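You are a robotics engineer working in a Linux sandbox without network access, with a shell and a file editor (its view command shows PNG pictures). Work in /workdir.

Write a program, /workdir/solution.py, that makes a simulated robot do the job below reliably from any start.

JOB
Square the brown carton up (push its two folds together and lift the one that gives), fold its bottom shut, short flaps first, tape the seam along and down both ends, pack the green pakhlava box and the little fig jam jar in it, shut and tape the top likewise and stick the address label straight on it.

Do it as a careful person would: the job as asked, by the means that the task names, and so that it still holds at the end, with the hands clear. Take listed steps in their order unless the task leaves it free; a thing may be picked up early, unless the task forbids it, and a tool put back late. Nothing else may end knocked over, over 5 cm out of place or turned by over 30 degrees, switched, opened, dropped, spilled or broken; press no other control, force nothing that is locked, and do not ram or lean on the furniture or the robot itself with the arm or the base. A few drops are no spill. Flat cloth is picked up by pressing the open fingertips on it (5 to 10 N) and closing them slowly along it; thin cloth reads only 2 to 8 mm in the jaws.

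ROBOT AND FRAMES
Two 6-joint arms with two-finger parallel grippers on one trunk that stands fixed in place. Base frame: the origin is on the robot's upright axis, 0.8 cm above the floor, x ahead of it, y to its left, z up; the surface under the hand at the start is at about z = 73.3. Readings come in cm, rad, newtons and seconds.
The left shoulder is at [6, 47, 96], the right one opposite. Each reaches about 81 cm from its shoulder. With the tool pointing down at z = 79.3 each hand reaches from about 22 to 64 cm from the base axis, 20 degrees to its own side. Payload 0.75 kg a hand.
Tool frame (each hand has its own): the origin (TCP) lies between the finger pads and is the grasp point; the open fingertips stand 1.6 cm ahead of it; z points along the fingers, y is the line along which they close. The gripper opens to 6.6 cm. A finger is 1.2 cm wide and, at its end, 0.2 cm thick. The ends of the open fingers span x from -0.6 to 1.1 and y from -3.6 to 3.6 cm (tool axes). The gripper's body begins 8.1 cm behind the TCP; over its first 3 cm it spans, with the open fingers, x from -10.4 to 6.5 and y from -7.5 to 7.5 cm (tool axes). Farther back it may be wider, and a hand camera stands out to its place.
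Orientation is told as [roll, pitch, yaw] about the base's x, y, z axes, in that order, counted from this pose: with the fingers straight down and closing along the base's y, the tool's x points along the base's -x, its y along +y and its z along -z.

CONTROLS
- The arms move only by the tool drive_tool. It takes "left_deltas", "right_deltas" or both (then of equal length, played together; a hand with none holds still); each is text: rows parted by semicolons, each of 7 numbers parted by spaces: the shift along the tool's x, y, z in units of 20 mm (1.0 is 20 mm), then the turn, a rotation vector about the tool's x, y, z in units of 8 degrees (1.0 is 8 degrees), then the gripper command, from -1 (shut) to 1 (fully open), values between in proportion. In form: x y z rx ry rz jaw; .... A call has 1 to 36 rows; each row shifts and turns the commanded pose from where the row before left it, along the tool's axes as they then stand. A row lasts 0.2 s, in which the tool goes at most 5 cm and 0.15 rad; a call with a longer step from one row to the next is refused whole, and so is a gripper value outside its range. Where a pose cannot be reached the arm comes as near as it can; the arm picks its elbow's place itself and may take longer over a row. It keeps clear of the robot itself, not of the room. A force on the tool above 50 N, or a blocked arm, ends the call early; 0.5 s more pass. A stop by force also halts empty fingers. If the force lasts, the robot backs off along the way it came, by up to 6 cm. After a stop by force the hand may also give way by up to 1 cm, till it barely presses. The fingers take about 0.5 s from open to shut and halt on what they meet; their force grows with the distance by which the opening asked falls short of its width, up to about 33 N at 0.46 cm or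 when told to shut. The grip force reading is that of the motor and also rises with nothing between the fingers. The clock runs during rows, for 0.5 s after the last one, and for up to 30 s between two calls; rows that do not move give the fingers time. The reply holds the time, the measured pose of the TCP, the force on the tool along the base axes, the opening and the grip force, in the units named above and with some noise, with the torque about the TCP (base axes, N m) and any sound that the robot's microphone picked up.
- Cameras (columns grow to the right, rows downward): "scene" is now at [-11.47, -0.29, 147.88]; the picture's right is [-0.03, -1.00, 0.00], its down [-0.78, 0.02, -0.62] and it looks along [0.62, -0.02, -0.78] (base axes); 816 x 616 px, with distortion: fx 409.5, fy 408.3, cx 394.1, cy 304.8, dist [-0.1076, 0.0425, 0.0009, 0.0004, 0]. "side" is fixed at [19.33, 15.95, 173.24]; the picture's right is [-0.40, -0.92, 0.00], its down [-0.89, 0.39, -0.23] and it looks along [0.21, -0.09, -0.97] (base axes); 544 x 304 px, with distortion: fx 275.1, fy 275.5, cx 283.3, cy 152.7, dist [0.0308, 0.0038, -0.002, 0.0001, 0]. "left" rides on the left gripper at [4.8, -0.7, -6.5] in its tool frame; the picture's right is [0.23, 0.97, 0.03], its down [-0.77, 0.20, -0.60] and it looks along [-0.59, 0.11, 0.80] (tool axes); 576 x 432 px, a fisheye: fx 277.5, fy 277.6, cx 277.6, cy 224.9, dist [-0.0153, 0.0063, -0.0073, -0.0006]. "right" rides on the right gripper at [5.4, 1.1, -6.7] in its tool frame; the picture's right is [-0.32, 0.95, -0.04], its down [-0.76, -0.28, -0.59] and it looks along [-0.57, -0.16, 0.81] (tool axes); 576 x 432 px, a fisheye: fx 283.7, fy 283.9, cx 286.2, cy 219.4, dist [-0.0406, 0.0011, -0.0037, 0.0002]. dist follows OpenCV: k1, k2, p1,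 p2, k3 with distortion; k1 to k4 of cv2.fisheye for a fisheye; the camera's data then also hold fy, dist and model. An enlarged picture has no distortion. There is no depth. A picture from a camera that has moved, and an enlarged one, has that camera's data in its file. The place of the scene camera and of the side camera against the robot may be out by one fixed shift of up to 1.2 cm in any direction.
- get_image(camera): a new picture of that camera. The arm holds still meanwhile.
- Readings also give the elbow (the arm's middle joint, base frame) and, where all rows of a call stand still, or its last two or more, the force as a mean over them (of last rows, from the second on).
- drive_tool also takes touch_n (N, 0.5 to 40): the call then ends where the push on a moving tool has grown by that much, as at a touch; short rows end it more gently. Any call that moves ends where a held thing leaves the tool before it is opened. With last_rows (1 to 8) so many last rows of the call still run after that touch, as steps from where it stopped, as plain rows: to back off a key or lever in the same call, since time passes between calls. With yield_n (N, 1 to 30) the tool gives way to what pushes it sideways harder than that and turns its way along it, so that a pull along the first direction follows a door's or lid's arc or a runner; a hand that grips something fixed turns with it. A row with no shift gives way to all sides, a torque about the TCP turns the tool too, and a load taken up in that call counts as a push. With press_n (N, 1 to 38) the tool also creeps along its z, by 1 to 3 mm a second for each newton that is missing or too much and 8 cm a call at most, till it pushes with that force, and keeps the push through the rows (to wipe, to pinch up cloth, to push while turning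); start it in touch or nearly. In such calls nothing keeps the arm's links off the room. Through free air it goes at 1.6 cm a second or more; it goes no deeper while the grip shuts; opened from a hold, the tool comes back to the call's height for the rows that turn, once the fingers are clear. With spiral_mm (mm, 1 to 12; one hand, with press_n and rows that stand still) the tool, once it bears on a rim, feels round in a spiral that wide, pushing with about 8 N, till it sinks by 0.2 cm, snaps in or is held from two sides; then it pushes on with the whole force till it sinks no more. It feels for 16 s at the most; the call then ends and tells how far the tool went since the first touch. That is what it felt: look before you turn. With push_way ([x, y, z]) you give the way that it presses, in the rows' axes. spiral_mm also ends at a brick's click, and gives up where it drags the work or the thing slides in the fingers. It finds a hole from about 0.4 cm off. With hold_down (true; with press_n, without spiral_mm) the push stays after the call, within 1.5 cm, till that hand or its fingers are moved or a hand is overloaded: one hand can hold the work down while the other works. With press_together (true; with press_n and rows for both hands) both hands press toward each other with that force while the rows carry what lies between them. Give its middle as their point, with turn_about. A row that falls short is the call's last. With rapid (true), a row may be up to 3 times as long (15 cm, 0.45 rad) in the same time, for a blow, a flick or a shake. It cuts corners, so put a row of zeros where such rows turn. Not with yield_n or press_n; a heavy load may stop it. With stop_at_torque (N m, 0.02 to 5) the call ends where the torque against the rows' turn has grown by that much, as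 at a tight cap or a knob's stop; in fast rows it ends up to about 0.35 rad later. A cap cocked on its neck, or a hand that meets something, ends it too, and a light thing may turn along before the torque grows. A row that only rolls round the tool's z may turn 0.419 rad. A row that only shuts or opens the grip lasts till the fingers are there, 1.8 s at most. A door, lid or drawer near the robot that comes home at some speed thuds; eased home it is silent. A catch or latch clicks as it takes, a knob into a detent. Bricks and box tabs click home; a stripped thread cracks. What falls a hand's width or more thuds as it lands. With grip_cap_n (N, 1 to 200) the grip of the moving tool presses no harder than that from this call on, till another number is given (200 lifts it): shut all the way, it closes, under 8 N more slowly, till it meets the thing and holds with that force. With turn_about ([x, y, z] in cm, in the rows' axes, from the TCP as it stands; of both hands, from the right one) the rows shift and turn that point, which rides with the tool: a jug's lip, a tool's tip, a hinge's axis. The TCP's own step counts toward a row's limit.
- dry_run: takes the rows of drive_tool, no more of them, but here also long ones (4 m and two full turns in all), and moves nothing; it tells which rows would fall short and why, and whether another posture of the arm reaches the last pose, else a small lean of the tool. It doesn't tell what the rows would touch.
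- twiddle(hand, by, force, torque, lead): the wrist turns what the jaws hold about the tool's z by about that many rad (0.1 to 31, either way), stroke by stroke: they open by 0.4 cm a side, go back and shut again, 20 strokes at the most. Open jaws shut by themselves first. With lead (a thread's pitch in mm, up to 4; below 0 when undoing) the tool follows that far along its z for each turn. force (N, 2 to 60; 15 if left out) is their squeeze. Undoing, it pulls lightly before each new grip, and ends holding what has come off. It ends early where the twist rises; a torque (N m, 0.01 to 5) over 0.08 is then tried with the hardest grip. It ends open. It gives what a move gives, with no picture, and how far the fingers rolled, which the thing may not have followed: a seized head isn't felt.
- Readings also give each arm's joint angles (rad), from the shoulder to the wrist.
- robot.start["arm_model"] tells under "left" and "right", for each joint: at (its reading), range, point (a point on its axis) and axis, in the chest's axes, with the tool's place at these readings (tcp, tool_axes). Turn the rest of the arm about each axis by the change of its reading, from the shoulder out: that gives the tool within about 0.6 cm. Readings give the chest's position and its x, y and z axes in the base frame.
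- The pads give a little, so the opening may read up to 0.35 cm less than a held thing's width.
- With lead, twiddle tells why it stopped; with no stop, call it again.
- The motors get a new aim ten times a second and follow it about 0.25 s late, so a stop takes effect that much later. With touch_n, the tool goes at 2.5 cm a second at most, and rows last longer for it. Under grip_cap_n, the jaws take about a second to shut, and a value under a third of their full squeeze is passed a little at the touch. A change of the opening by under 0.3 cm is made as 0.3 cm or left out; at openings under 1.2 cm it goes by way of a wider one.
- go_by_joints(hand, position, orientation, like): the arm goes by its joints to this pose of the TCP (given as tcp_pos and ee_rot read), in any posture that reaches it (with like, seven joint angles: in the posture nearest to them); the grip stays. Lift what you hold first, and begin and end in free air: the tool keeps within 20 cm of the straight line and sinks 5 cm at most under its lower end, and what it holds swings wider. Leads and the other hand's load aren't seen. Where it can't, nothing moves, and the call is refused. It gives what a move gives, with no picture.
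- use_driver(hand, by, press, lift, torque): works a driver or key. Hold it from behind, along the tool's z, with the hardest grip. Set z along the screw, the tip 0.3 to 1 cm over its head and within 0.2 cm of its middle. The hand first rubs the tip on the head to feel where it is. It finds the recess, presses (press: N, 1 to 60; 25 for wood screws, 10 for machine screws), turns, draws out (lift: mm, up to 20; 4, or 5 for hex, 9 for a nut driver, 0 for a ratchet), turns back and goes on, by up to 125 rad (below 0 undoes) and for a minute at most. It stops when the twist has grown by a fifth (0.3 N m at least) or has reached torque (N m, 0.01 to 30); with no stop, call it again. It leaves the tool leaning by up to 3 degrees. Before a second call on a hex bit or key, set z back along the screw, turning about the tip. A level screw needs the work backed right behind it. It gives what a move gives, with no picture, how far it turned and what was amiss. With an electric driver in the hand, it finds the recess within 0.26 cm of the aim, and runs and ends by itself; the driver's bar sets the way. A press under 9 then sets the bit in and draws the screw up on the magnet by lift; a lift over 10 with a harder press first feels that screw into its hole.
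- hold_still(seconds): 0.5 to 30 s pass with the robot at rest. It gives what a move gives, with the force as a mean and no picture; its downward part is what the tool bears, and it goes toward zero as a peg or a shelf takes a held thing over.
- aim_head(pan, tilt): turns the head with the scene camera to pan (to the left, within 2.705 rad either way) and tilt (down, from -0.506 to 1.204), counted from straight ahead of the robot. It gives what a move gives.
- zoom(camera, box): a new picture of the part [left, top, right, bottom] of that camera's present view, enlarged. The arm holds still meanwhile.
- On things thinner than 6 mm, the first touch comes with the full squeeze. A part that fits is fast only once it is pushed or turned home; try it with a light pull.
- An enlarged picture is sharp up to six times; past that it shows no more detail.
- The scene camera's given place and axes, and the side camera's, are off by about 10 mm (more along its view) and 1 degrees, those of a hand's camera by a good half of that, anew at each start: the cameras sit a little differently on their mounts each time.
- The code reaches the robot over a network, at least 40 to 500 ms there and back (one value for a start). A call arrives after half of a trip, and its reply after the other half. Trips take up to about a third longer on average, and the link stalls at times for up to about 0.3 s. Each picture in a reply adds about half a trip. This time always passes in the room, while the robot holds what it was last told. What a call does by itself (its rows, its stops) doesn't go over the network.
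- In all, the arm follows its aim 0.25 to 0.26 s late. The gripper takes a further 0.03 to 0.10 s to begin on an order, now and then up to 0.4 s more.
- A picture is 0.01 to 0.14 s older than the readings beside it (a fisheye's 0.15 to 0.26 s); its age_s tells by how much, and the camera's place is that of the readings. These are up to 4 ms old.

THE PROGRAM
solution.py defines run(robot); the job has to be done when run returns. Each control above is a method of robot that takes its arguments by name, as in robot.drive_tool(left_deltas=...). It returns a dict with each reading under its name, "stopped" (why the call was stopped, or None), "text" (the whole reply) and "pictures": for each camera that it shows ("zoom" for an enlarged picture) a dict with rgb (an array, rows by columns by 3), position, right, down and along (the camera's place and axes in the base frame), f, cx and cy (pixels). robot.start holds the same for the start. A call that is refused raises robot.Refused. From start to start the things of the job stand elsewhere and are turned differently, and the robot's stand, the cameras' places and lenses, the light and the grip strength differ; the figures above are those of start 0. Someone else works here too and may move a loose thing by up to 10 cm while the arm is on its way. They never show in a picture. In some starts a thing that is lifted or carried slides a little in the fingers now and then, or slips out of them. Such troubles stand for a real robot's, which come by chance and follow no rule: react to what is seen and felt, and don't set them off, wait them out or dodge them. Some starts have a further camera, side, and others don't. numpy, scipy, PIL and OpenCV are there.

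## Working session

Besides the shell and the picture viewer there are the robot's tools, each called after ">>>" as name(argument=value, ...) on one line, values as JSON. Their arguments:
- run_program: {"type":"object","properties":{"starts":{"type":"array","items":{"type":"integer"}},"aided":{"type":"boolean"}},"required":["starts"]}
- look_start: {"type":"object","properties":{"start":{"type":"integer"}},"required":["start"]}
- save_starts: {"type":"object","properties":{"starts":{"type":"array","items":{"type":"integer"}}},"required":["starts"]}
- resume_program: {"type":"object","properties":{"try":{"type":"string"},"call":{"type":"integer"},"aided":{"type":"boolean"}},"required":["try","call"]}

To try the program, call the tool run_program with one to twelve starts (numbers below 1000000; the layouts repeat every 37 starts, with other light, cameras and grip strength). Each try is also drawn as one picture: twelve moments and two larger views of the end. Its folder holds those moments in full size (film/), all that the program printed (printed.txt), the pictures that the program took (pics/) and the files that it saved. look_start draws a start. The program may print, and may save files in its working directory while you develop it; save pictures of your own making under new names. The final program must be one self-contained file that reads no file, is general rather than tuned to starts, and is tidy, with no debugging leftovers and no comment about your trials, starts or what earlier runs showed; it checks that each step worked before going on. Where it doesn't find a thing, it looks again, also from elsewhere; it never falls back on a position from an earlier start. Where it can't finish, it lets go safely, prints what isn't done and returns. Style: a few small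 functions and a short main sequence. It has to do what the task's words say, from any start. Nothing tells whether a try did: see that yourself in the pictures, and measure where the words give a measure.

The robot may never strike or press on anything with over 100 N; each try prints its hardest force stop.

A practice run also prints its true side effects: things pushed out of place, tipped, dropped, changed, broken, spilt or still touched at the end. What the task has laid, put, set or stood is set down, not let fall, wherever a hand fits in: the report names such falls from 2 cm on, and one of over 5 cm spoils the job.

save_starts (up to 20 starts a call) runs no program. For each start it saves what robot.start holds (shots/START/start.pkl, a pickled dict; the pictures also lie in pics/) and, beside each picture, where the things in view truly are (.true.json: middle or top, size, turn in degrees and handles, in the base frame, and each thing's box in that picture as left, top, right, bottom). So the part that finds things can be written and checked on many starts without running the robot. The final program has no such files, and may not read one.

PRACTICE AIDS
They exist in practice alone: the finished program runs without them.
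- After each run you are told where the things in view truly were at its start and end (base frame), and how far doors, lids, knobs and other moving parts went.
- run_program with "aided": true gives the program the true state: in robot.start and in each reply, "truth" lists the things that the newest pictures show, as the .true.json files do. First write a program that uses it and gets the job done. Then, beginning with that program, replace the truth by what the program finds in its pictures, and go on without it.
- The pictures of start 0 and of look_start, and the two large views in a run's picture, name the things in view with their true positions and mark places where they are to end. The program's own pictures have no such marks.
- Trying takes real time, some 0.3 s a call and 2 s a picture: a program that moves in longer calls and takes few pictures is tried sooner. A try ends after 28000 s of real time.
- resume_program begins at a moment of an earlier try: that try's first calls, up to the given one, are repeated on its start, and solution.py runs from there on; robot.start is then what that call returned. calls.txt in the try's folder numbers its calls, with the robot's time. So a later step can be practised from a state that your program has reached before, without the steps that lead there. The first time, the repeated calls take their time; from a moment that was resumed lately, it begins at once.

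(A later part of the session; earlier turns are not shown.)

```bash
cd /workdir && sed -n 1,330p src/e_steps.py
```

```text
# ------------------------------------------------------------------ where the hands go, in the things' own frames
# k is 1 for the left hand or the far side and -1 for the right hand or the near side.

SIDES = {LEFT: 1, RIGHT: -1}
DOWN = np.array([0, 0, -1])
AJAR = 3.5
GUN_GRIP = aim(-3.2, -1.75, 1, 0, 69, 180)
LABEL_SEAT = spot(0, 3.3, CARD, -90)


def inward(k, x, y, z, dip):
    return aim(x, y, z, 90 - 90 * k, dip)


def padded_tip(k, x, y, z, dip):
    """The lower fingertip of an open hand, which meets the work with its pad and so does not slip."""
    return aim(x, y, z, 90 - 90 * k, dip, -90 * k) @ shift(y=-k * AJAR / 2)


def above(poses, height):
    """The poses, led by one that much over the first."""
    poses = np.reshape(poses, (-1, 4, 4))
    return np.concatenate([shift(z=height) @ poses[:1], poses])


def pair(frame, poses_of, jaw=None):
    return {hand: Way(frame @ poses_of(k), jaw) for hand, k in SIDES.items()}


def at_fold(k, x, z, dip=None):
    """The left hand meets its fold with the upper corner of its fingertips, the right one with a pad."""
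    dip = 66 + 4 * k if dip is None else dip
    return aim(x, 0, z, 0, dip) @ shift(0.5) if k > 0 else padded_tip(k, x, 0, z, dip)


def at_end_wall(k, yaw, turned, gap=0):
    """Shut fingertips on an end wall; only a nearly level hand touches it with its pads."""
    return aim(-k * (END + gap), 0, 0, 90 - 90 * k - np.clip(yaw + 77, -17, 17), 11, k * (45 - turned))


def at_short_flap(k, angle):
    return padded_tip(k, k * (6 * sin(angle) - END), -1.5 * k, 6 * cos(angle) - 0.2, 52)


def at_long_flap(k, angle):
    return inward(k, -5.5 - k / 2, k * (SIDE + 0.2 - 5.8 * sin(angle)), 0.6 + 5.8 * cos(angle), 50)


def inside_long_flap(k, angle):
    return inward(k, -4.5, k * (SHORT / 2 - 0.2 - 5.8 * sin(angle)), 5.8 * cos(angle), 54)


def pinching_long_flap(k, angle, back=0):
    return shift(0, k * SHORT / 2) @ spin(X, k * np.asarray(angle)) @ aim(-7.8, k * CARD / 2, 4.8, 0, 22) @ shift(z=-np.asarray(back))


def on_short_flaps(height, y=0):
    """The open right hand with a finger on each short flap."""
    return shift(-5 + 0.8 * np.maximum(0, height - 3.5), y, height - 0.6) @ spin(X, 10) @ aim(0, 0, 0, 180, 67, 90) @ shift(y=-3.6)


ON_SEAM, BESIDE_SEAM = aim(-8, 0, 0.6, 0, 48), aim(-7, 6.2, 0.7, -50, 40)
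# The roller's way: x, z, the gun's forward lean and the downward push.
TAPE_START = [(17, 2, 0, 0), (16, -5, -25, 0), (10.6, -5, -25, 0), (10.6, 0.8, -25, 0), (9, 1, -10, 6), (2.5, 1, 0, 6)]
TAPE_FINISH = [(-10, 1, 5, 6), (-13.5, 1, 18, 2), (-14, -1, 31, 0), (-10.6, -1, 31, 0), (-10.6, -5.3, 31, 0)]
TAPE_TEAR = [(-18, -3, 5, 0), (-22, -2, -10, 0), (-24, -1, -17, 0), (-26, 0, -24, 0), (-28, 1, -30, 0)]


def gun_at(stations):
    x, z, lean = np.transpose(stations)[:3]
    return shift(x, 0, z) @ spin(X, 90) @ spin(Z, lean - 60) @ inv(ROLLER)


def item_grip(name, size):
    return aim(0.3, 0, size[Z] - 1.7, 0, 87) if name == BOX else aim(0.5, 0, size[Z] - 2.1, 0, 63)


def item_seat(name, size):
    return shift((1 if name == JAR else -1) * ((LONG - size[X]) / 2 - 1.2), 0, 2 * CARD)


# ------------------------------------------------------------------ choosing among places


def room(hand, frames, poses, blocks=(), jaw=0):
    """For each frame, the least reach or clearance that the hand has to spare at the poses in it."""
    poses = frames[:, None] @ poses
    reach = postures(hand, poses)[1].max(0)
    return (np.minimum(reach, clearance(balls_at(poses, hand_balls(jaw)), blocks)) if blocks else reach).min(1)


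def roomiest(*rooms):
    return np.exp(-np.array(rooms)).sum(0).argmin()


def tumbling(hand, frames):
    """For each of the carton's frames, the hand's lowest poses in turning it over."""
    return frames[:, None] @ shift(z=SIDE - 0.5) @ at_end_wall(SIDES[hand], yaw_of(frames)[:, None], *grid((0, 90), (0, 2.5)))


def tumbling_room(hand, frames, blocks):
    return room(hand, shift()[None], tumbling(hand, frames), [PLATFORM, *blocks])


def best_drift(job):
    """How far the carton should slide to the right as it opens, for both hands to get at it afterward."""
    drifts, blocks = np.arange(0, 13), job.blocks(*job.things)
    tubes = job.carton @ shift(drifts - SHORT / 2)
    return drifts[roomiest(*(tumbling_room(hand, tubes, blocks) for hand in HANDS), 7 - drifts / 4,
                           room(LEFT, tubes, at_fold(1, -END, 1, np.array([70, 47])), blocks))]


def choose_spots(job):
    """Finds where the carton can stand so that both hands manage every step, and where to pack it."""
    x, y, yaw, nearer = grid(np.arange(34, 47, 1.5), np.arange(-24, -3, 2), np.arange(-68, -49, 3), np.arange(0, 15, 2))
    spots, items = spot(x, y, job.table, yaw), job.blocks(BOX, JAR, LABEL)
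    packs, rooms = spots @ shift(-nearer), [x - place(job.carton)[X] + 8]
    for stance in (BOTTOM_UP, TOP_UP):
        rims = spots @ shift(z=MIDDLE_HEIGHT[stance] + WALL / 2)
        rooms += [room(LEFT, rims, [BESIDE_SEAM, shift(z=4) @ at_long_flap(1, 10), at_short_flap(1, 110)]),
                  room(RIGHT, rims, gun_at(TAPE_FINISH[2:]) @ GUN_GRIP)]
    outline = np.array([(a * END, b * SIDE, 3, 0) for a, b in zip(*grid((-1, -0.5, 0.5, 1), (-1, -0.5, 0, 0.5, 1)))])
    rooms += [tumbling_room(LEFT, spots, items), tumbling_room(RIGHT, spots, []),
              tumbling_room(RIGHT, spots, job.blocks(GUN)) + 3, clearance(balls_at(spots, outline), job.blocks(GUN)),
              clearance(balls_at(packs, outline), [PLATFORM, *items]), 7 - nearer / 3,
              room(LEFT, packs, [item_seat(name, job.things[name].size) @ item_grip(name, job.things[name].size) for name in (BOX, JAR)])]
    best = roomiest(*rooms)
    job.work_spot, job.pack_spot = spots[best], packs[best]


# ------------------------------------------------------------------ the steps


def park(job, *hands):
    job.travel({hand: Way(aim(42, 34 * SIDES[hand] - 4, job.table + 32, -20 * SIDES[hand], 45)) for hand in hands or HANDS})


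def rise(job, height, *hands, back=0):
    job.arms.glide({hand: Way(shift(z=height) @ job.arms[hand].at @ shift(z=-back)) for hand in hands or HANDS}, speed=10)


def close_in(job, name, ways_for):
    """Takes the hands to the start of their ways at a thing, following it if it has been moved meanwhile."""
    frame = find(job, name)
    for _ in range(4):
        ways = ways_for(frame)
        job.travel(ways)
        before, frame = frame, find(job, name)
        change = difference(frame, before)
        if norm(change[:3]) < 1.2 and norm(change[3:]) < 6:
            return {hand: way._replace(poses=frame @ inv(before) @ way.poses) for hand, way in ways.items()}
    raise Trouble(f"the {name} does not stay in its place")


def square_up(job, hover=0):
    """Pushes the flat carton's folds together and lifts the one that gives, past upright so that it stays square."""
    def contact(hand):
        return place(inv(flat) @ arms[hand].at @ (shift(-0.5) if hand == LEFT else shift(y=-arms[hand].opening / 2)))

    def ways_at(angles, forces):
        foot = floor[LEFT][X] + np.interp(angles, [62, 66], [0, drift])
        diagonal = np.column_stack([LONG + SHORT * cos(angles), np.zeros(len(angles)), SHORT * sin(angles)])
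        push = diagonal @ flat[:3, :3].T * (forces / norm(diagonal, axis=1))[:, None]
        left = at_fold(1, foot, floor[LEFT][Z] + np.interp(angles, [60, 62, 90], [0, 0.6, 0.8]), np.interp(angles, [66, 90], [70, 47]))
        right = at_fold(-1, foot + diagonal[:, X], floor[RIGHT][Z] + CARD + hover + diagonal[:, Z], np.interp(angles, [25, 60, 90, 135], [62, 50, 50, 62]))
        return {LEFT: Way(flat @ left, np.interp(angles, [60, 64], [0, 3]), push * (0.9, 0.9, 0) + np.outer(np.less(angles, 60), 5 * DOWN)),
                RIGHT: Way(flat @ shift(z=trim) @ right, AJAR, np.outer(np.interp(angles, [78, 88, 100, 135], [0, 10, 10, 6]), DOWN) - push)}

    def open_to(angles, forces, speed):
        arms.glide(ways_at(angles, forces), speed)
        log("   th", angles[-1], "F", forces[-1], "zl %.2f zr %.2f chord %.2f" % ((contact(LEFT) - floor[LEFT])[Z], place(arms[RIGHT].at - arms[RIGHT].pose)[Z] + trim, norm(contact(RIGHT) - contact(LEFT))), F(contact(RIGHT) - contact(LEFT)))
        return norm(contact(RIGHT) - contact(LEFT))

    arms, trim = job.arms, 0
    ways = close_in(job, CARTON, lambda flat: {
        hand: Way(flat @ at_fold(k, -k * (FOLD + 1), [8, 1.2, 0.2 + 0.15 * k]), AJAR * (k < 0), np.outer([0, 0, 6], DOWN))
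        for hand, k in SIDES.items()})
    arms.glide(ways, speed=4)
    flat, drift = job.carton, best_drift(job) + 1
    floor = {hand: contact(hand) for hand in HANDS}
    log("floor", *map(F, floor.values()), "drift", drift)
    arms.move(RIGHT, flat @ at_fold(-1, [FOLD + 1, floor[LEFT][X] + 2 * FOLD], floor[RIGHT][Z] + 0.8 + hover), speed=3)
    for force in (7, 15):
        open_to([2, 2], [force - 4, force], 3)
        trim -= 0.7 * (place(arms[RIGHT].at - arms[RIGHT].pose)[Z] + trim)
    squeezed, opened = open_to([7], [15], 1.5), open_to([15, 25], [15, 15], 3)
    if not 0.35 < squeezed - opened < 1.8 or opened < 34.5:
        open_to([2], [8], 6)
        raise Trouble("the carton did not open")
    open_to([30, 37, 45, 52, 60, 62, 66, 78, 89], [12, 8, 6, 5, 4, 3, 3, 3, 3], 6)
    job.carton, job.stance = flat @ shift(contact(LEFT)[X] + END), BOTTOM_NEAR
    find(job, CARTON)
    arms.move(LEFT, job.carton @ at_fold(1, [-END - 1, -END - 8], [1, 19], 47), speed=16)
    arms.glide({RIGHT: ways_at([100, 112, 124, 135], [2, 1, 0, 0])[RIGHT]}, speed=6)
    find(job, CARTON)
    arms.wait(15)
    arms.move(RIGHT, ways_at([124, 112, 100, 90], 0)[RIGHT].poses, speed=4)
    rise(job, 0, RIGHT, back=5)
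    find(job, CARTON)


def tumble(job):
    """Lifts the carton by its end walls, turns it a quarter over and sets it down on the work spot."""
    def clamp(frames, turned, gap, force):
        return {hand: Way(frames @ at_end_wall(k, yaw_of(frames), turned, gap), 0, k * force * frames[..., :3, X])
                for hand, k in SIDES.items()}

    arms, offset = job.arms, 0 if job.stance == BOTTOM_NEAR else 2.45
    before, after = (place(shift(z=MIDDLE_HEIGHT[stance]) @ spin(X, -90 * stance) @ shift(z=offset))
                     for stance in (job.stance, job.stance + 1))
    close_in(job, CARTON, lambda carton: clamp(carton @ shift(*before) @ shift(z=[5, 5, 5]), np.array([0, 45, 90]), 3, 0))
    start, goal = job.carton @ shift(*before), job.work_spot @ shift(z=after[Z] - 1)
    arms.glide(clamp(start, 0, 2, 0), speed=10)
    arms.glide(clamp(start @ shift(z=[0, 0]), 0, np.array([0.3, 0]), np.array([[0], [10]])), speed=4)
    turned = np.arange(0, 91, 15)
    swing = np.array([moved(start, part * difference(goal, start)) for part in turned / 90])
    place(swing)[:, Z] = job.table + before[Z] * cos(turned) + after[Z] * sin(turned) + 2
    arms.glide(clamp(swing, turned, 0, 10), speed=5)
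    arms.glide(clamp(goal, 90, 0, 10), speed=4)
    arms.glide(clamp(goal @ shift(z=[0.3, 6]), 90, np.array([2, 3]), 0), speed=7)
    job.carton, job.stance = job.work_spot @ shift(0, -after[Y]), job.stance + 1
    find(job, CARTON)


def fold_short_flaps(job):
    """Both hands push at once, so that the carton stays put, and a little off the middle, which keeps it square."""
    arms = job.arms
    close_in(job, CARTON, lambda _: pair(job.rim, lambda k: above(at_short_flap(k, np.array([-25, 50, 110])), 4), AJAR))
    rim = job.rim
    arms.glide(pair(rim, lambda k: [shift(z=1) @ at_short_flap(k, -20), at_short_flap(k, -5)]))
    arms.insist(pair(rim, lambda k: at_short_flap(k, np.array([12, 30, 50, 70, 90, 112, 112]))))
    arms.wait(6)
    arms.glide(pair(rim, lambda k: [at_short_flap(k, 85), at_short_flap(k, 50), shift(-3 * k, 0, 7) @ at_short_flap(k, 45)]))
    job.upper_flaps[SHORT_FLAPS] = 70
    find(job, CARTON)


def crease_long_flap(job, k):
    """The left hand turns a long flap in by its edge; for the first, the right hand holds the short flaps down."""
    arms, index = job.arms, 2 if k > 0 else 3
    rest = job.upper_flaps[index]
    aside = np.interp(rest, [-15, 0], [0, 1.2])

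    def to_flap(_):
        ways = {LEFT: Way(job.rim @ pinching_long_flap(k, [rest, rest, 35, 75], [6, 0, 0, 0]), 5)}
        return {RIGHT: Way(job.rim @ on_short_flaps(np.array([12, 3, 0]), aside), WIDE_OPEN), **ways} if k > 0 else ways

    ways, rim = close_in(job, CARTON, to_flap), job.rim
    if k > 0:
        arms.glide({RIGHT: ways[RIGHT]}, speed=7)
    arms.move(LEFT, ways[LEFT].poses[:2])
    arms.grip(LEFT, 0)
    arms.move(LEFT, rim @ pinching_long_flap(k, np.linspace(rest, 35, 6)), speed=4)
    if k > 0:
        arms.move(RIGHT, rim @ on_short_flaps(12, aside))
    arms.move(LEFT, rim @ pinching_long_flap(k, [45, 55, 65, 75]), speed=4)
    arms.wait(4)
    arms.move(LEFT, rim @ pinching_long_flap(k, [60, 45, 45, 45, 45], [0, 0, 0, 0, 7]), [0, 0, 2, 2, 2])
    job.upper_flaps[index], job.upper_flaps[SHORT_FLAPS] = 40, 88


def shut_long_flaps(job):
    """Presses both long flaps flat and leaves the left hand on the seam."""
    arms = job.arms
    close_in(job, CARTON, lambda _: pair(job.rim, lambda k: above(at_long_flap(k, np.array([15, 90])), 3), 0))
    rim = job.rim
    arms.glide(pair(rim, lambda k: at_long_flap(k, 20)))
    arms.insist(pair(rim, lambda k: at_long_flap(k, np.array([45, 60, 75, 88, 88]))))
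    arms.wait(6)
    arms.glide(pair(rim, lambda k: [at_long_flap(k, 55), inward(k, -5.5 - 2.5 * k, 3 * k, 8, 50)]), speed=7)
    job.upper_flaps[LONG_FLAPS] = 52
    arms.move(RIGHT, rim @ inward(-1, END + 3, 0, 12, 50), speed=17)
    find(job, CARTON)
    arms.move(LEFT, job.rim @ shift(z=7) @ ON_SEAM, WIDE_OPEN)
    arms.move(LEFT, job.rim @ ON_SEAM, push=14 * DOWN, speed=6)
    job.upper_flaps[:] = 90


def take_gun(job):
    arms = job.arms
    ways = close_in(job, GUN, lambda gun: {RIGHT: Way(gun @ GUN_GRIP @ shift(z=[-9, 0]), 5.5)})
    job.gun_home = job.gun_home or job.things[GUN]
    arms.glide(ways, speed=7)
    if not 1.5 < arms.grip(RIGHT, 0) < 3:
        raise Trouble("the fingers missed the tape gun's handle")
    arms[RIGHT].load, arms[RIGHT].cargo = 0.55, balls_at(inv(GUN_GRIP), GUN_BALLS)
    rise(job, 8, RIGHT)
    return job.things.pop(GUN)


def lay_gun_down(job, gun):
    arms, poses = job.arms, above(shift(z=0.2) @ gun.frame @ GUN_GRIP, 8)
    job.travel({RIGHT: Way(poses)})
    arms.move(RIGHT, poses)
    arms[RIGHT].load, arms[RIGHT].cargo = 0, np.empty((0, 4))
    arms.grip(RIGHT, 5)
    job.things[GUN] = gun
    rise(job, 0, RIGHT, back=10)


def make_room(job):
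    """Lays the tape gun aside if it is in the right hand's way."""
    def spare(aside):
        return clearance(balls, [part._replace(frame=shift(y=-aside) @ part.frame) for part in job.blocks(GUN)]).min()

    poses = [*job.carton @ at_fold(-1, [FOLD + 1.5, FOLD - 2], 0), *tumbling(RIGHT, job.work_spot[None])[0]]
    balls = balls_at(np.array(poses), hand_balls(AJAR))
    if spare(0) < 1:
        aside = next((aside for aside in range(2, 15) if spare(aside) > 1.8), 15)
        gun = take_gun(job)
        lay_gun_down(job, gun._replace(frame=shift(y=-aside) @ gun.frame))


def tape_seam(job):
    """Up the right end wall, along the seam and down the left end wall, where the tape is torn off."""
    def roll(stations):
        arms.move(RIGHT, rim @ gun_at(stations) @ grip, push=np.array(stations)[:, 3:] * DOWN, speed=4.5)

    arms = job.arms
    gun = take_gun(job)
    find(job, CARTON)
    rim = job.rim
    job.travel({RIGHT: Way(rim @ gun_at(TAPE_START + TAPE_FINISH) @ GUN_GRIP)})
    grip, arms.heard = grip_on(job, GUN, GUN_GRIP), ""
    roll(TAPE_START)
    arms.move(LEFT, rim @ [shift(-3, 0, 5) @ ON_SEAM, shift(z=4) @ BESIDE_SEAM, BESIDE_SEAM], [5, 0, 0], np.outer([0, 0, 9], DOWN))
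    roll(TAPE_FINISH)
    for station in TAPE_TEAR:
        if "snap" not in arms.heard:
            roll([station])
```

```bash
cd /workdir && sed -n '331,$p' src/e_steps.py
```

```text
    taped = "rip" in arms.heard and "snap" in arms.heard
    arms.move(RIGHT, rim @ gun_at([(-20, 6, -20), (0, 7, -10)]) @ grip, speed=15)
    rise(job, 4, LEFT, back=5)
    lay_gun_down(job, job.gun_home if job.stance == TOP_UP else gun)
    find(job, CARTON)
    if not taped:
        raise Trouble("no tape was heard to run out and tear off")


def shut_and_tape(job):
    fold_short_flaps(job)
    crease_long_flap(job, 1)
    crease_long_flap(job, -1)
    shut_long_flaps(job)
    tape_seam(job)


def spread_long_flaps(job):
    """Bends the long top flaps outward to make way for the hand."""
    arms = job.arms
    arms.glide(close_in(job, CARTON, lambda _: pair(job.rim, lambda k: above(inside_long_flap(k, 20), 6), 0)))
    arms.insist(pair(job.rim, lambda k: inside_long_flap(k, np.array([-10, -20, -30, -38]))))
    arms.wait(4)
    arms.glide(pair(job.rim, lambda k: above(inside_long_flap(k, 0), 6)[::-1]))
    job.upper_flaps[LONG_FLAPS] = -16


def slide_to(job, goal):
    """Pushes the carton along its length with the open fingers of one hand."""
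    distance = place(inv(job.carton) @ goal)[X]
    if abs(distance) > 1.5:
        hand = LEFT if distance > 0 else RIGHT
        k = SIDES[hand]
        wall = -k * (END + 0.4)
        poses = inward(k, [wall - 3 * k, wall - 1.5 * k, wall + distance, wall + distance - 3 * k], 0, [14, 7, 7, 14], 46)
        job.arms.glide(close_in(job, CARTON, lambda carton: {hand: Way(carton @ poses, WIDE_OPEN)}), speed=6)
        job.carton = job.carton @ shift(distance)


def take_item(job, name):
    """One finger goes down beside the thing and feels up to it; then the hand rights itself and the other passes it."""
    def to_item(frame):
        width, grip = job.things[name].size[Y], item_grip(name, job.things[name].size)
        turn, side = grid((0, 180) if name == BOX else np.arange(0, 360, 15), (-1, 1))
        finger = shift(y=side * WIDE_OPEN / 2)[:, None]
        gaps, tilts = np.array([1.2, 1.2, 0, 0, (WIDE_OPEN - width) / 2]), np.array([22, 22, 22, 0, 0])
        pivots = shift(0, side[:, None] * (width / 2 + gaps), place(grip)[Z] + np.array([7, 0, 0, 0, 0]))
        poses = frame @ spin(Z, turn)[:, None] @ pivots @ spin(X, -side[:, None] * tilts) @ shift(z=-place(grip)[Z]) @ inv(finger) @ grip
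        others = [PLATFORM, *BODY, *job.blocks(CARTON, *set(job.things) - {name})]
        twist = abs(postures(LEFT, poses[:, -1])[0][0][:, [3, 5]]).sum(1)
        best = roomiest(*(room(LEFT, poses[:, i], shift(), others, WIDE_OPEN) for i in range(5)), 4 - twist / 40)
        return {LEFT: Way(poses[best], WIDE_OPEN)}

    arms = job.arms
    arms.glide(close_in(job, name, to_item), speed=5)
    size = job.things[name].size
    if abs(arms.grip(LEFT, 0, 8 if name == BOX else 20) - size[Y]) > 0.9:
        raise Trouble(f"the fingers missed the {name}")
    del job.things[name]
    ends = np.array([(x * (size[X] - size[Y]) / 2, 0, size[Z] / 2, 3.3) for x in (-1, 0, 1)])
    arms[LEFT].load, arms[LEFT].cargo = 0.15, balls_at(inv(item_grip(name, size)), ends)
    rise(job, 9, LEFT)
    return size


def pack(job, name):
    arms = job.arms
    size = take_item(job, name)
    lead = np.array([1, 1, 0.8, 0, 0]) * (2 if name == BOX else -1.5)
    poses = shift(lead, 0, [21, 14, 8, 4.5, 0]) @ item_seat(name, size) @ spin(Y, [-16, -11, -5, 0, 0]) @ item_grip(name, size)
    ways = close_in(job, CARTON, lambda carton: {LEFT: Way(carton @ poses)})
    arms.glide(ways, speed=6)
    arms[LEFT].load, arms[LEFT].cargo = 0, np.empty((0, 4))
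    arms.grip(LEFT, WIDE_OPEN)
    arms.move(LEFT, ways[LEFT].poses[::-1])


def stick_label(job):
    """The left hand draws the label off its feeder and lays it on; the right one presses it down and wipes it flat."""
    def to_label(label):
        grips = aim(-2.2, -4.4, 0, np.arange(30, 61, 5), 22, -90)
        best = roomiest(room(LEFT, label @ grips, shift(z=[0, -5]), job.blocks(CARTON), 3),
                        room(LEFT, job.rim @ LABEL_SEAT @ grips, shift()), np.linspace(5, 3, len(grips)))
        back = shift(*-5 * grips[best, :2, Z])
        return {LEFT: Way(label @ above([back, shift()], 5) @ grips[best], 3)}

    arms = job.arms
    ways = close_in(job, LABEL, to_label)
    label = job.things[LABEL].frame
    grip = inv(label) @ ways[LEFT].poses[-1]
    arms.glide(ways, speed=6)
    arms.grip(LEFT, 0)
    arms.move(LEFT, label @ shift(0, [-3, -10, -10], [0.7, 4, 12]) @ grip, speed=5)
    arms[LEFT].cargo = balls_at(inv(grip), np.array([(0, 0, 0, 4), (0, 3, -1, 4)]))
    presser = aim([2, 2, -5], 3.3, [5, 0.6, 0.6], 130, 65)
    close_in(job, CARTON, lambda _: {LEFT: Way(job.rim @ shift(z=[10, 0]) @ LABEL_SEAT @ grip),
                                     RIGHT: Way(job.rim @ shift(13, 0, 4) @ presser[0], 3)})
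    seat = job.rim @ LABEL_SEAT
    arms.move(LEFT, shift(z=3.5) @ seat @ grip)
    grip = grip_on(job, LABEL, grip)
    arms.move(LEFT, shift(z=[3.5, 0.4]) @ seat @ grip, speed=3)
    arms.move(RIGHT, job.rim @ presser[:2], push=np.outer([0, 4], DOWN))
    arms.move(LEFT, shift(z=0.9) @ seat @ grip @ shift(z=[0, 0, 0, 0, -7]), 1.3, speed=3)
    arms[LEFT].cargo = np.empty((0, 4))
    arms.move(RIGHT, job.rim @ presser[2], push=4 * DOWN, speed=5)
    rise(job, 6, back=3)


def attempt(job, step, *choices):
    """Does the step, and again with the next choice of arguments where it goes wrong."""
    for arguments in choices[:-1]:
        try:
            return step(job, *arguments)
        except Trouble as trouble:
            log("RETRY", trouble)
            rise(job, 3, back=3)
    return step(job, *choices[-1])


def run(robot):
    job = Job(robot)
    for name, step in STEPS:
        step(job)


STEPS = [("survey", lambda job: survey(job)), ("spots", choose_spots), ("room", make_room), ("square", lambda job: attempt(job, square_up, [0], [0.15])), ("t1", tumble),
         ("bshort", fold_short_flaps), ("bfar", lambda job: crease_long_flap(job, 1)), ("bnear", lambda job: crease_long_flap(job, -1)),
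         ("blong", shut_long_flaps), ("btape", tape_seam), ("t2", tumble), ("t3", tumble), ("slide", lambda job: slide_to(job, job.pack_spot)),
         ("spread", spread_long_flaps), ("park", park), ("box", lambda job: pack(job, BOX)), ("jar", lambda job: pack(job, JAR)),
         ("back", lambda job: slide_to(job, job.work_spot)),
         ("tshort", fold_short_flaps), ("tfar", lambda job: crease_long_flap(job, 1)), ("tnear", lambda job: crease_long_flap(job, -1)),
         ("tlong", shut_long_flaps), ("ttape", tape_seam), ("label", stick_label), ("end", park)]
```

```bash
cd /workdir; cat build.py fk.sh lg.sh; cat dev/ds.py; ls dev runs | head -150
```

```text
"""build.py [final] | [fake] [until=STEP] [from=RUN:STEP]"""
import sys,glob,pickle
a=dict((x.split('=')+[''])[:2] for x in sys.argv[1:])
src=''.join(open(f).read() for f in sorted(glob.glob('/workdir/src/[a-y]_*.py')))
if 'final' not in a:
    res,frm,n=None,None,0
    if 'from' in a:
        run,frm=a['from'].split(':'); d=glob.glob(f'/workdir/runs/{run}*')[0]; n,s=pickle.load(open(f'{d}/at_{frm}.pkl','rb')); res=pickle.dumps(s); print('resume',d.split('/')[-1],'call',n)
    src+=f"\nFAKE={'fake' in a}; UNTIL={a.get('until')!r}; FROM={frm!r}; CALL0={n}; OPT={a!r}\nRESUME={res!r}\n"+open('/workdir/src/z_dev.py').read()+(open('/workdir/'+a['x']).read() if 'x' in a else '')
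open('/tmp/fake_solution.py' if 'fake' in a else '/workdir/solution.py','w').write(src)
#!/bin/bash
cd /workdir; python3 build.py fake; export OMP_NUM_THREADS=1 OPENBLAS_NUM_THREADS=1
printf '%s\n' ${@:-$(seq 0 19)} | xargs -P2 -n1 python3 dev/fake2.py | sort -n | sed -E 's/,7[345]\.[0-9]\//\//g; s/cpu [0-9]+ //'
#!/bin/bash
# lg.sh RUN [fromstep] : short log of every start ; lg.sh RUN_startN from to : with the moves
cd /workdir
short() { sed -E 's/,7[345]\.[0-9]\//\//g; s/,-?0.0\//\//; s/(wl=[0-9]+) wr=[0-9]+/\1/; s/ bb=90 bf=90( bl=(89|90))?( br=(89|90))?//' | cut -c1-${W:-200}; }
if [ -n "$3" ]; then sed -n "/STEP $2 /,/STEP $3 /p" runs/$1*/log.txt | grep -v '^  END\| d -\?0.0,-\?0.0,-\?0.0/-\?0 ' | short; else
for d in runs/$1*; do echo "== $d"; sed -n "/STEP ${2:-square} /,\$p" $d/log.txt | grep -v '^  \. \|rooms\| d -\?0.0,-\?0.0,-\?0.0/-\?0 \|^   th \|^floor\|^  END' | short | sed -E 's/ CARTON / /; s/^STEP ([a-z0-9]+) .*/@\1/' | tr '\n' ';' | sed 's/@/\n/g; s/;  */; /g'; echo; done; fi
"""dataset helpers"""
import glob,pickle,sys,os
exec(''.join(open(f).read() for f in sorted(glob.glob('/workdir/src/[a-y]_*.py'))))
np.set_printoptions(precision=2,suppress=True,linewidth=200)
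def rich(v):
    if isinstance(v, tuple) and len(v) == 3 and isinstance(v[0], str): return Block(*v[1:])
    if isinstance(v, dict): return {k: rich(x) for k, x in v.items()}
    if isinstance(v, list): return [rich(x) for x in v]
    return v
def recs(d):
    d=glob.glob('/workdir/runs/'+d)[0] if not d.startswith('/') else d
    out=[]; f=open(d+'/rec.pkl','rb')
    while True:
        try: r=pickle.load(f)
        except EOFError: return out
        r['file']='%s/v%03d.jpg'%(d,r['n']); r['state']=rich(r['state']); out.append(r)
def pic(r): return {**r['pic'],'rgb':cv2.imread(r['file'])[...,::-1].copy()}
def rectify(c,frame,w,h,res):
    i,j=np.meshgrid(np.arange(int(w*res)),np.arange(int(h*res)))
    uv=project(c,carried(frame,np.stack([i/res-w/2,h/2-j/res,0*i],-1))).astype(np.float32)
    return cv2.remap(np.ascontiguousarray(c['rgb']),uv[...,0],uv[...,1],cv2.INTER_CUBIC)
def show(ims,cols,w=None,f='/workdir/m.png'):
    ims=[np.dstack([i]*3) if i.ndim==2 else i for i in ims]
    if w: ims=[cv2.resize(i,(w,int(w*i.shape[0]/i.shape[1])),interpolation=cv2.INTER_AREA) for i in ims]
    H,W=max(i.shape[0] for i in ims),max(i.shape[1] for i in ims); out=np.zeros((H*-(-len(ims)//cols),W*cols,3),np.uint8)
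    for k,i in enumerate(ims): out[k//cols*H:,k%cols*W:][:i.shape[0],:i.shape[1]]=i
    cv2.imwrite(f,out[...,::-1])
def F(v, n=1): return ','.join('%.*f' % (n, x) for x in v)
def FF(T): return F(place(T)) + '/%.0f' % yaw_of(T)
dev:
cal.py
design.py
ds.py
e1.py
e10.py
e11.py
e12.py
e13.py
e14.py
e15.py
e16.py
e17.py
e18.py
e19.py
e2.py
e20.py
e21.py
e22.py
e23.py
e24.py
e25.py
e26.py
e27.py
e28.py
e29.py
e3.py
e30.py
e4.py
e5.py
e6.py
e7.py
e8.py
e9.py
fake.py
fake2.py
gun.py
guns.json
kin.py
lib0.py
lib1.py
sq.py
sysid.py
top.py
tp.py
up.py
vw.py
x1.py
x2.py

runs:
002_start0
003_start0
004_start0
005_start0
006_start3
007_start3
008_start3
009_start3
010_start3
011_start3
012_start3
013_start0
014_start3
015_start3
016_start3
017_start3
018_start0
019_start0
020_start3
021_start3
022_start3
023_start3
024_start3
025_start3
026_start3
027_start3
028_start3
029_start0
029_start15
030_start3
031_start3
032_start3
033_start3
034_start3
035_start3
036_start3
037_start3
038_start3
039_start3
040_start3
041_start3
042_start3
043_start3
044_start3
045_start3
046_start3
047_start3
048_start3
049_start3
050_start3
051_start3
052_start3
053_start3
054_start0
054_start3
054_start6
055_start3
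055_start6
056_start0
056_start3
056_start6
056_start9
057_start0
057_start12
057_start6
057_start9
058_start0
058_start6
058_start9
059_start0
059_start6
059_start9
060_start0
060_start6
060_start9
061_start0
061_start6
061_start9
062_start0
062_start6
062_start9
063_start0
063_start6
063_start9
064_start0
065_start0
066_start0
067_start0
067_start6
067_start9
068_start6
```

```bash
cd /workdir && ./lg.sh 067 t1 | cut -c1-170
```

```text
== runs/067_start0

t1; 76 40.5,-8.8/-52 d -0.7,1.1/4 z12.7 tilt 90 tb=1 tf=0 wl=66;FAILED t1 RuntimeError('collapsed') [('tumble', 759), ('find', 1060)];
== runs/067_start6

t1; 76 43.3,-12.1/-58 d 0.3,0.2/1 z12.7 tilt 90 bf=0 tb=1 wl=73;
bshort; 90 43.4,-13.2/-57 d 1.0,-0.5/1 z12.7 tilt 90 bb=-1 bf=0 bl=67 br=66 tb=1 tf=0 wl=87;
bfar;
bnear; 102 40.1,-9.8/-38 d -4.7,-1.0/19 z12.6 tilt 86 bb=6 bf=0 bl=67 br=67 tb=0 tf=7 tl=-1 tr=1 wl=89; 104 35.6,-9.9/6 d -3.4,-2.9/44 z12.2 tilt 79 bb=6 bf=0 bl=67 br=67
== runs/067_start9

t1; 76 38.6,-12.3/-62 d 0.3,-0.1/-3 z12.7 tilt 90 tb=1 tf=-1 wl=85;
bshort; 90 38.6,-12.5/-63 d 0.2,-0.1/-1 z12.7 tilt 90 bf=-1 bl=68 br=65 tb=0 wl=89;
bfar;
bnear; 102 39.6,-10.8/-42 d -1.1,1.7/21 z12.6 tilt 90 bb=29 bf=-1 bl=80 br=88 tb=1 tf=6 tl=-1 tr=0 wl=87;
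blong; 111 39.5,-11.0/-45 d 0.1,-0.2/-3 z12.6 tilt 90 bb=22 bf=38 bl=86 br=84 tb=1 tf=7 tl=-1 tr=0 wl=89; 123 39.1,-11.4/-43 d -0.1,-0.6/2 z12.6 tilt 90 bb=49 bf=48 bl=86
btape; NO TRUTH red tape gun; 128 red tape gun 46.9,-49.1/-20 0; 132 38.8,-11.7/-43 d -0.0,-0.4/0 z12.6 tilt 90 tb=-2 tf=10 tl=-1 wl=89; gun: roller off 0.6,2.8,0.3 grip 
t2; 157 40.9,-11.3/-62 d 0.6,-0.0/-3 z15.6 tilt 180 tb=1 tf=7 tl=-1 tr=0 wl=89;
t3; 166 38.7,-12.5/-62 d 0.6,-0.1/-3 z5.3 tilt 90 tb=1 tf=7 tl=-1 tr=0 wl=89;
slide;
spread; 171 37.7,-10.8/-65 d 8.5,-0.0/-3 z7.2 tilt 89 tb=1 tf=7 tl=2 tr=0 wl=89; 174 35.6,-1.7/-78 d -9.1,1.9/-13 z5.3 tilt 90 tb=1 tf=7 tl=1 tr=1 wl=89;
park;
box; 186 green pakhlava box 35.9,32.4/25 0; 188 green pakhlava box 35.9,32.4/25 0; 192 35.4,-1.1/-82 d -0.7,-0.1/-4 z5.3 tilt 90 tb=-17 tf=-18 tl=1 tr=1 wl=89;
jar; 198 little fig jam jar 33.4,21.2/-84 0; 200 little fig jam jar 33.4,21.2/-84 0; 204 35.4,-1.2/-82 d 0.1,-0.0/-0 z5.3 tilt 90 tb=-17 tf=-18 tl=1 tr=1 wl=89;
back;
tshort; 215 37.0,-12.2/-82 d -0.0,0.1/-0 z5.3 tilt 90 tb=-17 tf=-18 tl=1 tr=1 wl=89; 228 36.7,-12.7/-81 d 0.5,-0.4/1 z5.3 tilt 90 tb=-17 tf=-18 tl=70 tr=66 wl=89;
tfar;FAILED tfar Trouble('the move was cut short: stopped in row 9 (right hand): the force on the tool passed its limit at 50 N (the readings are from after the stop); th
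```

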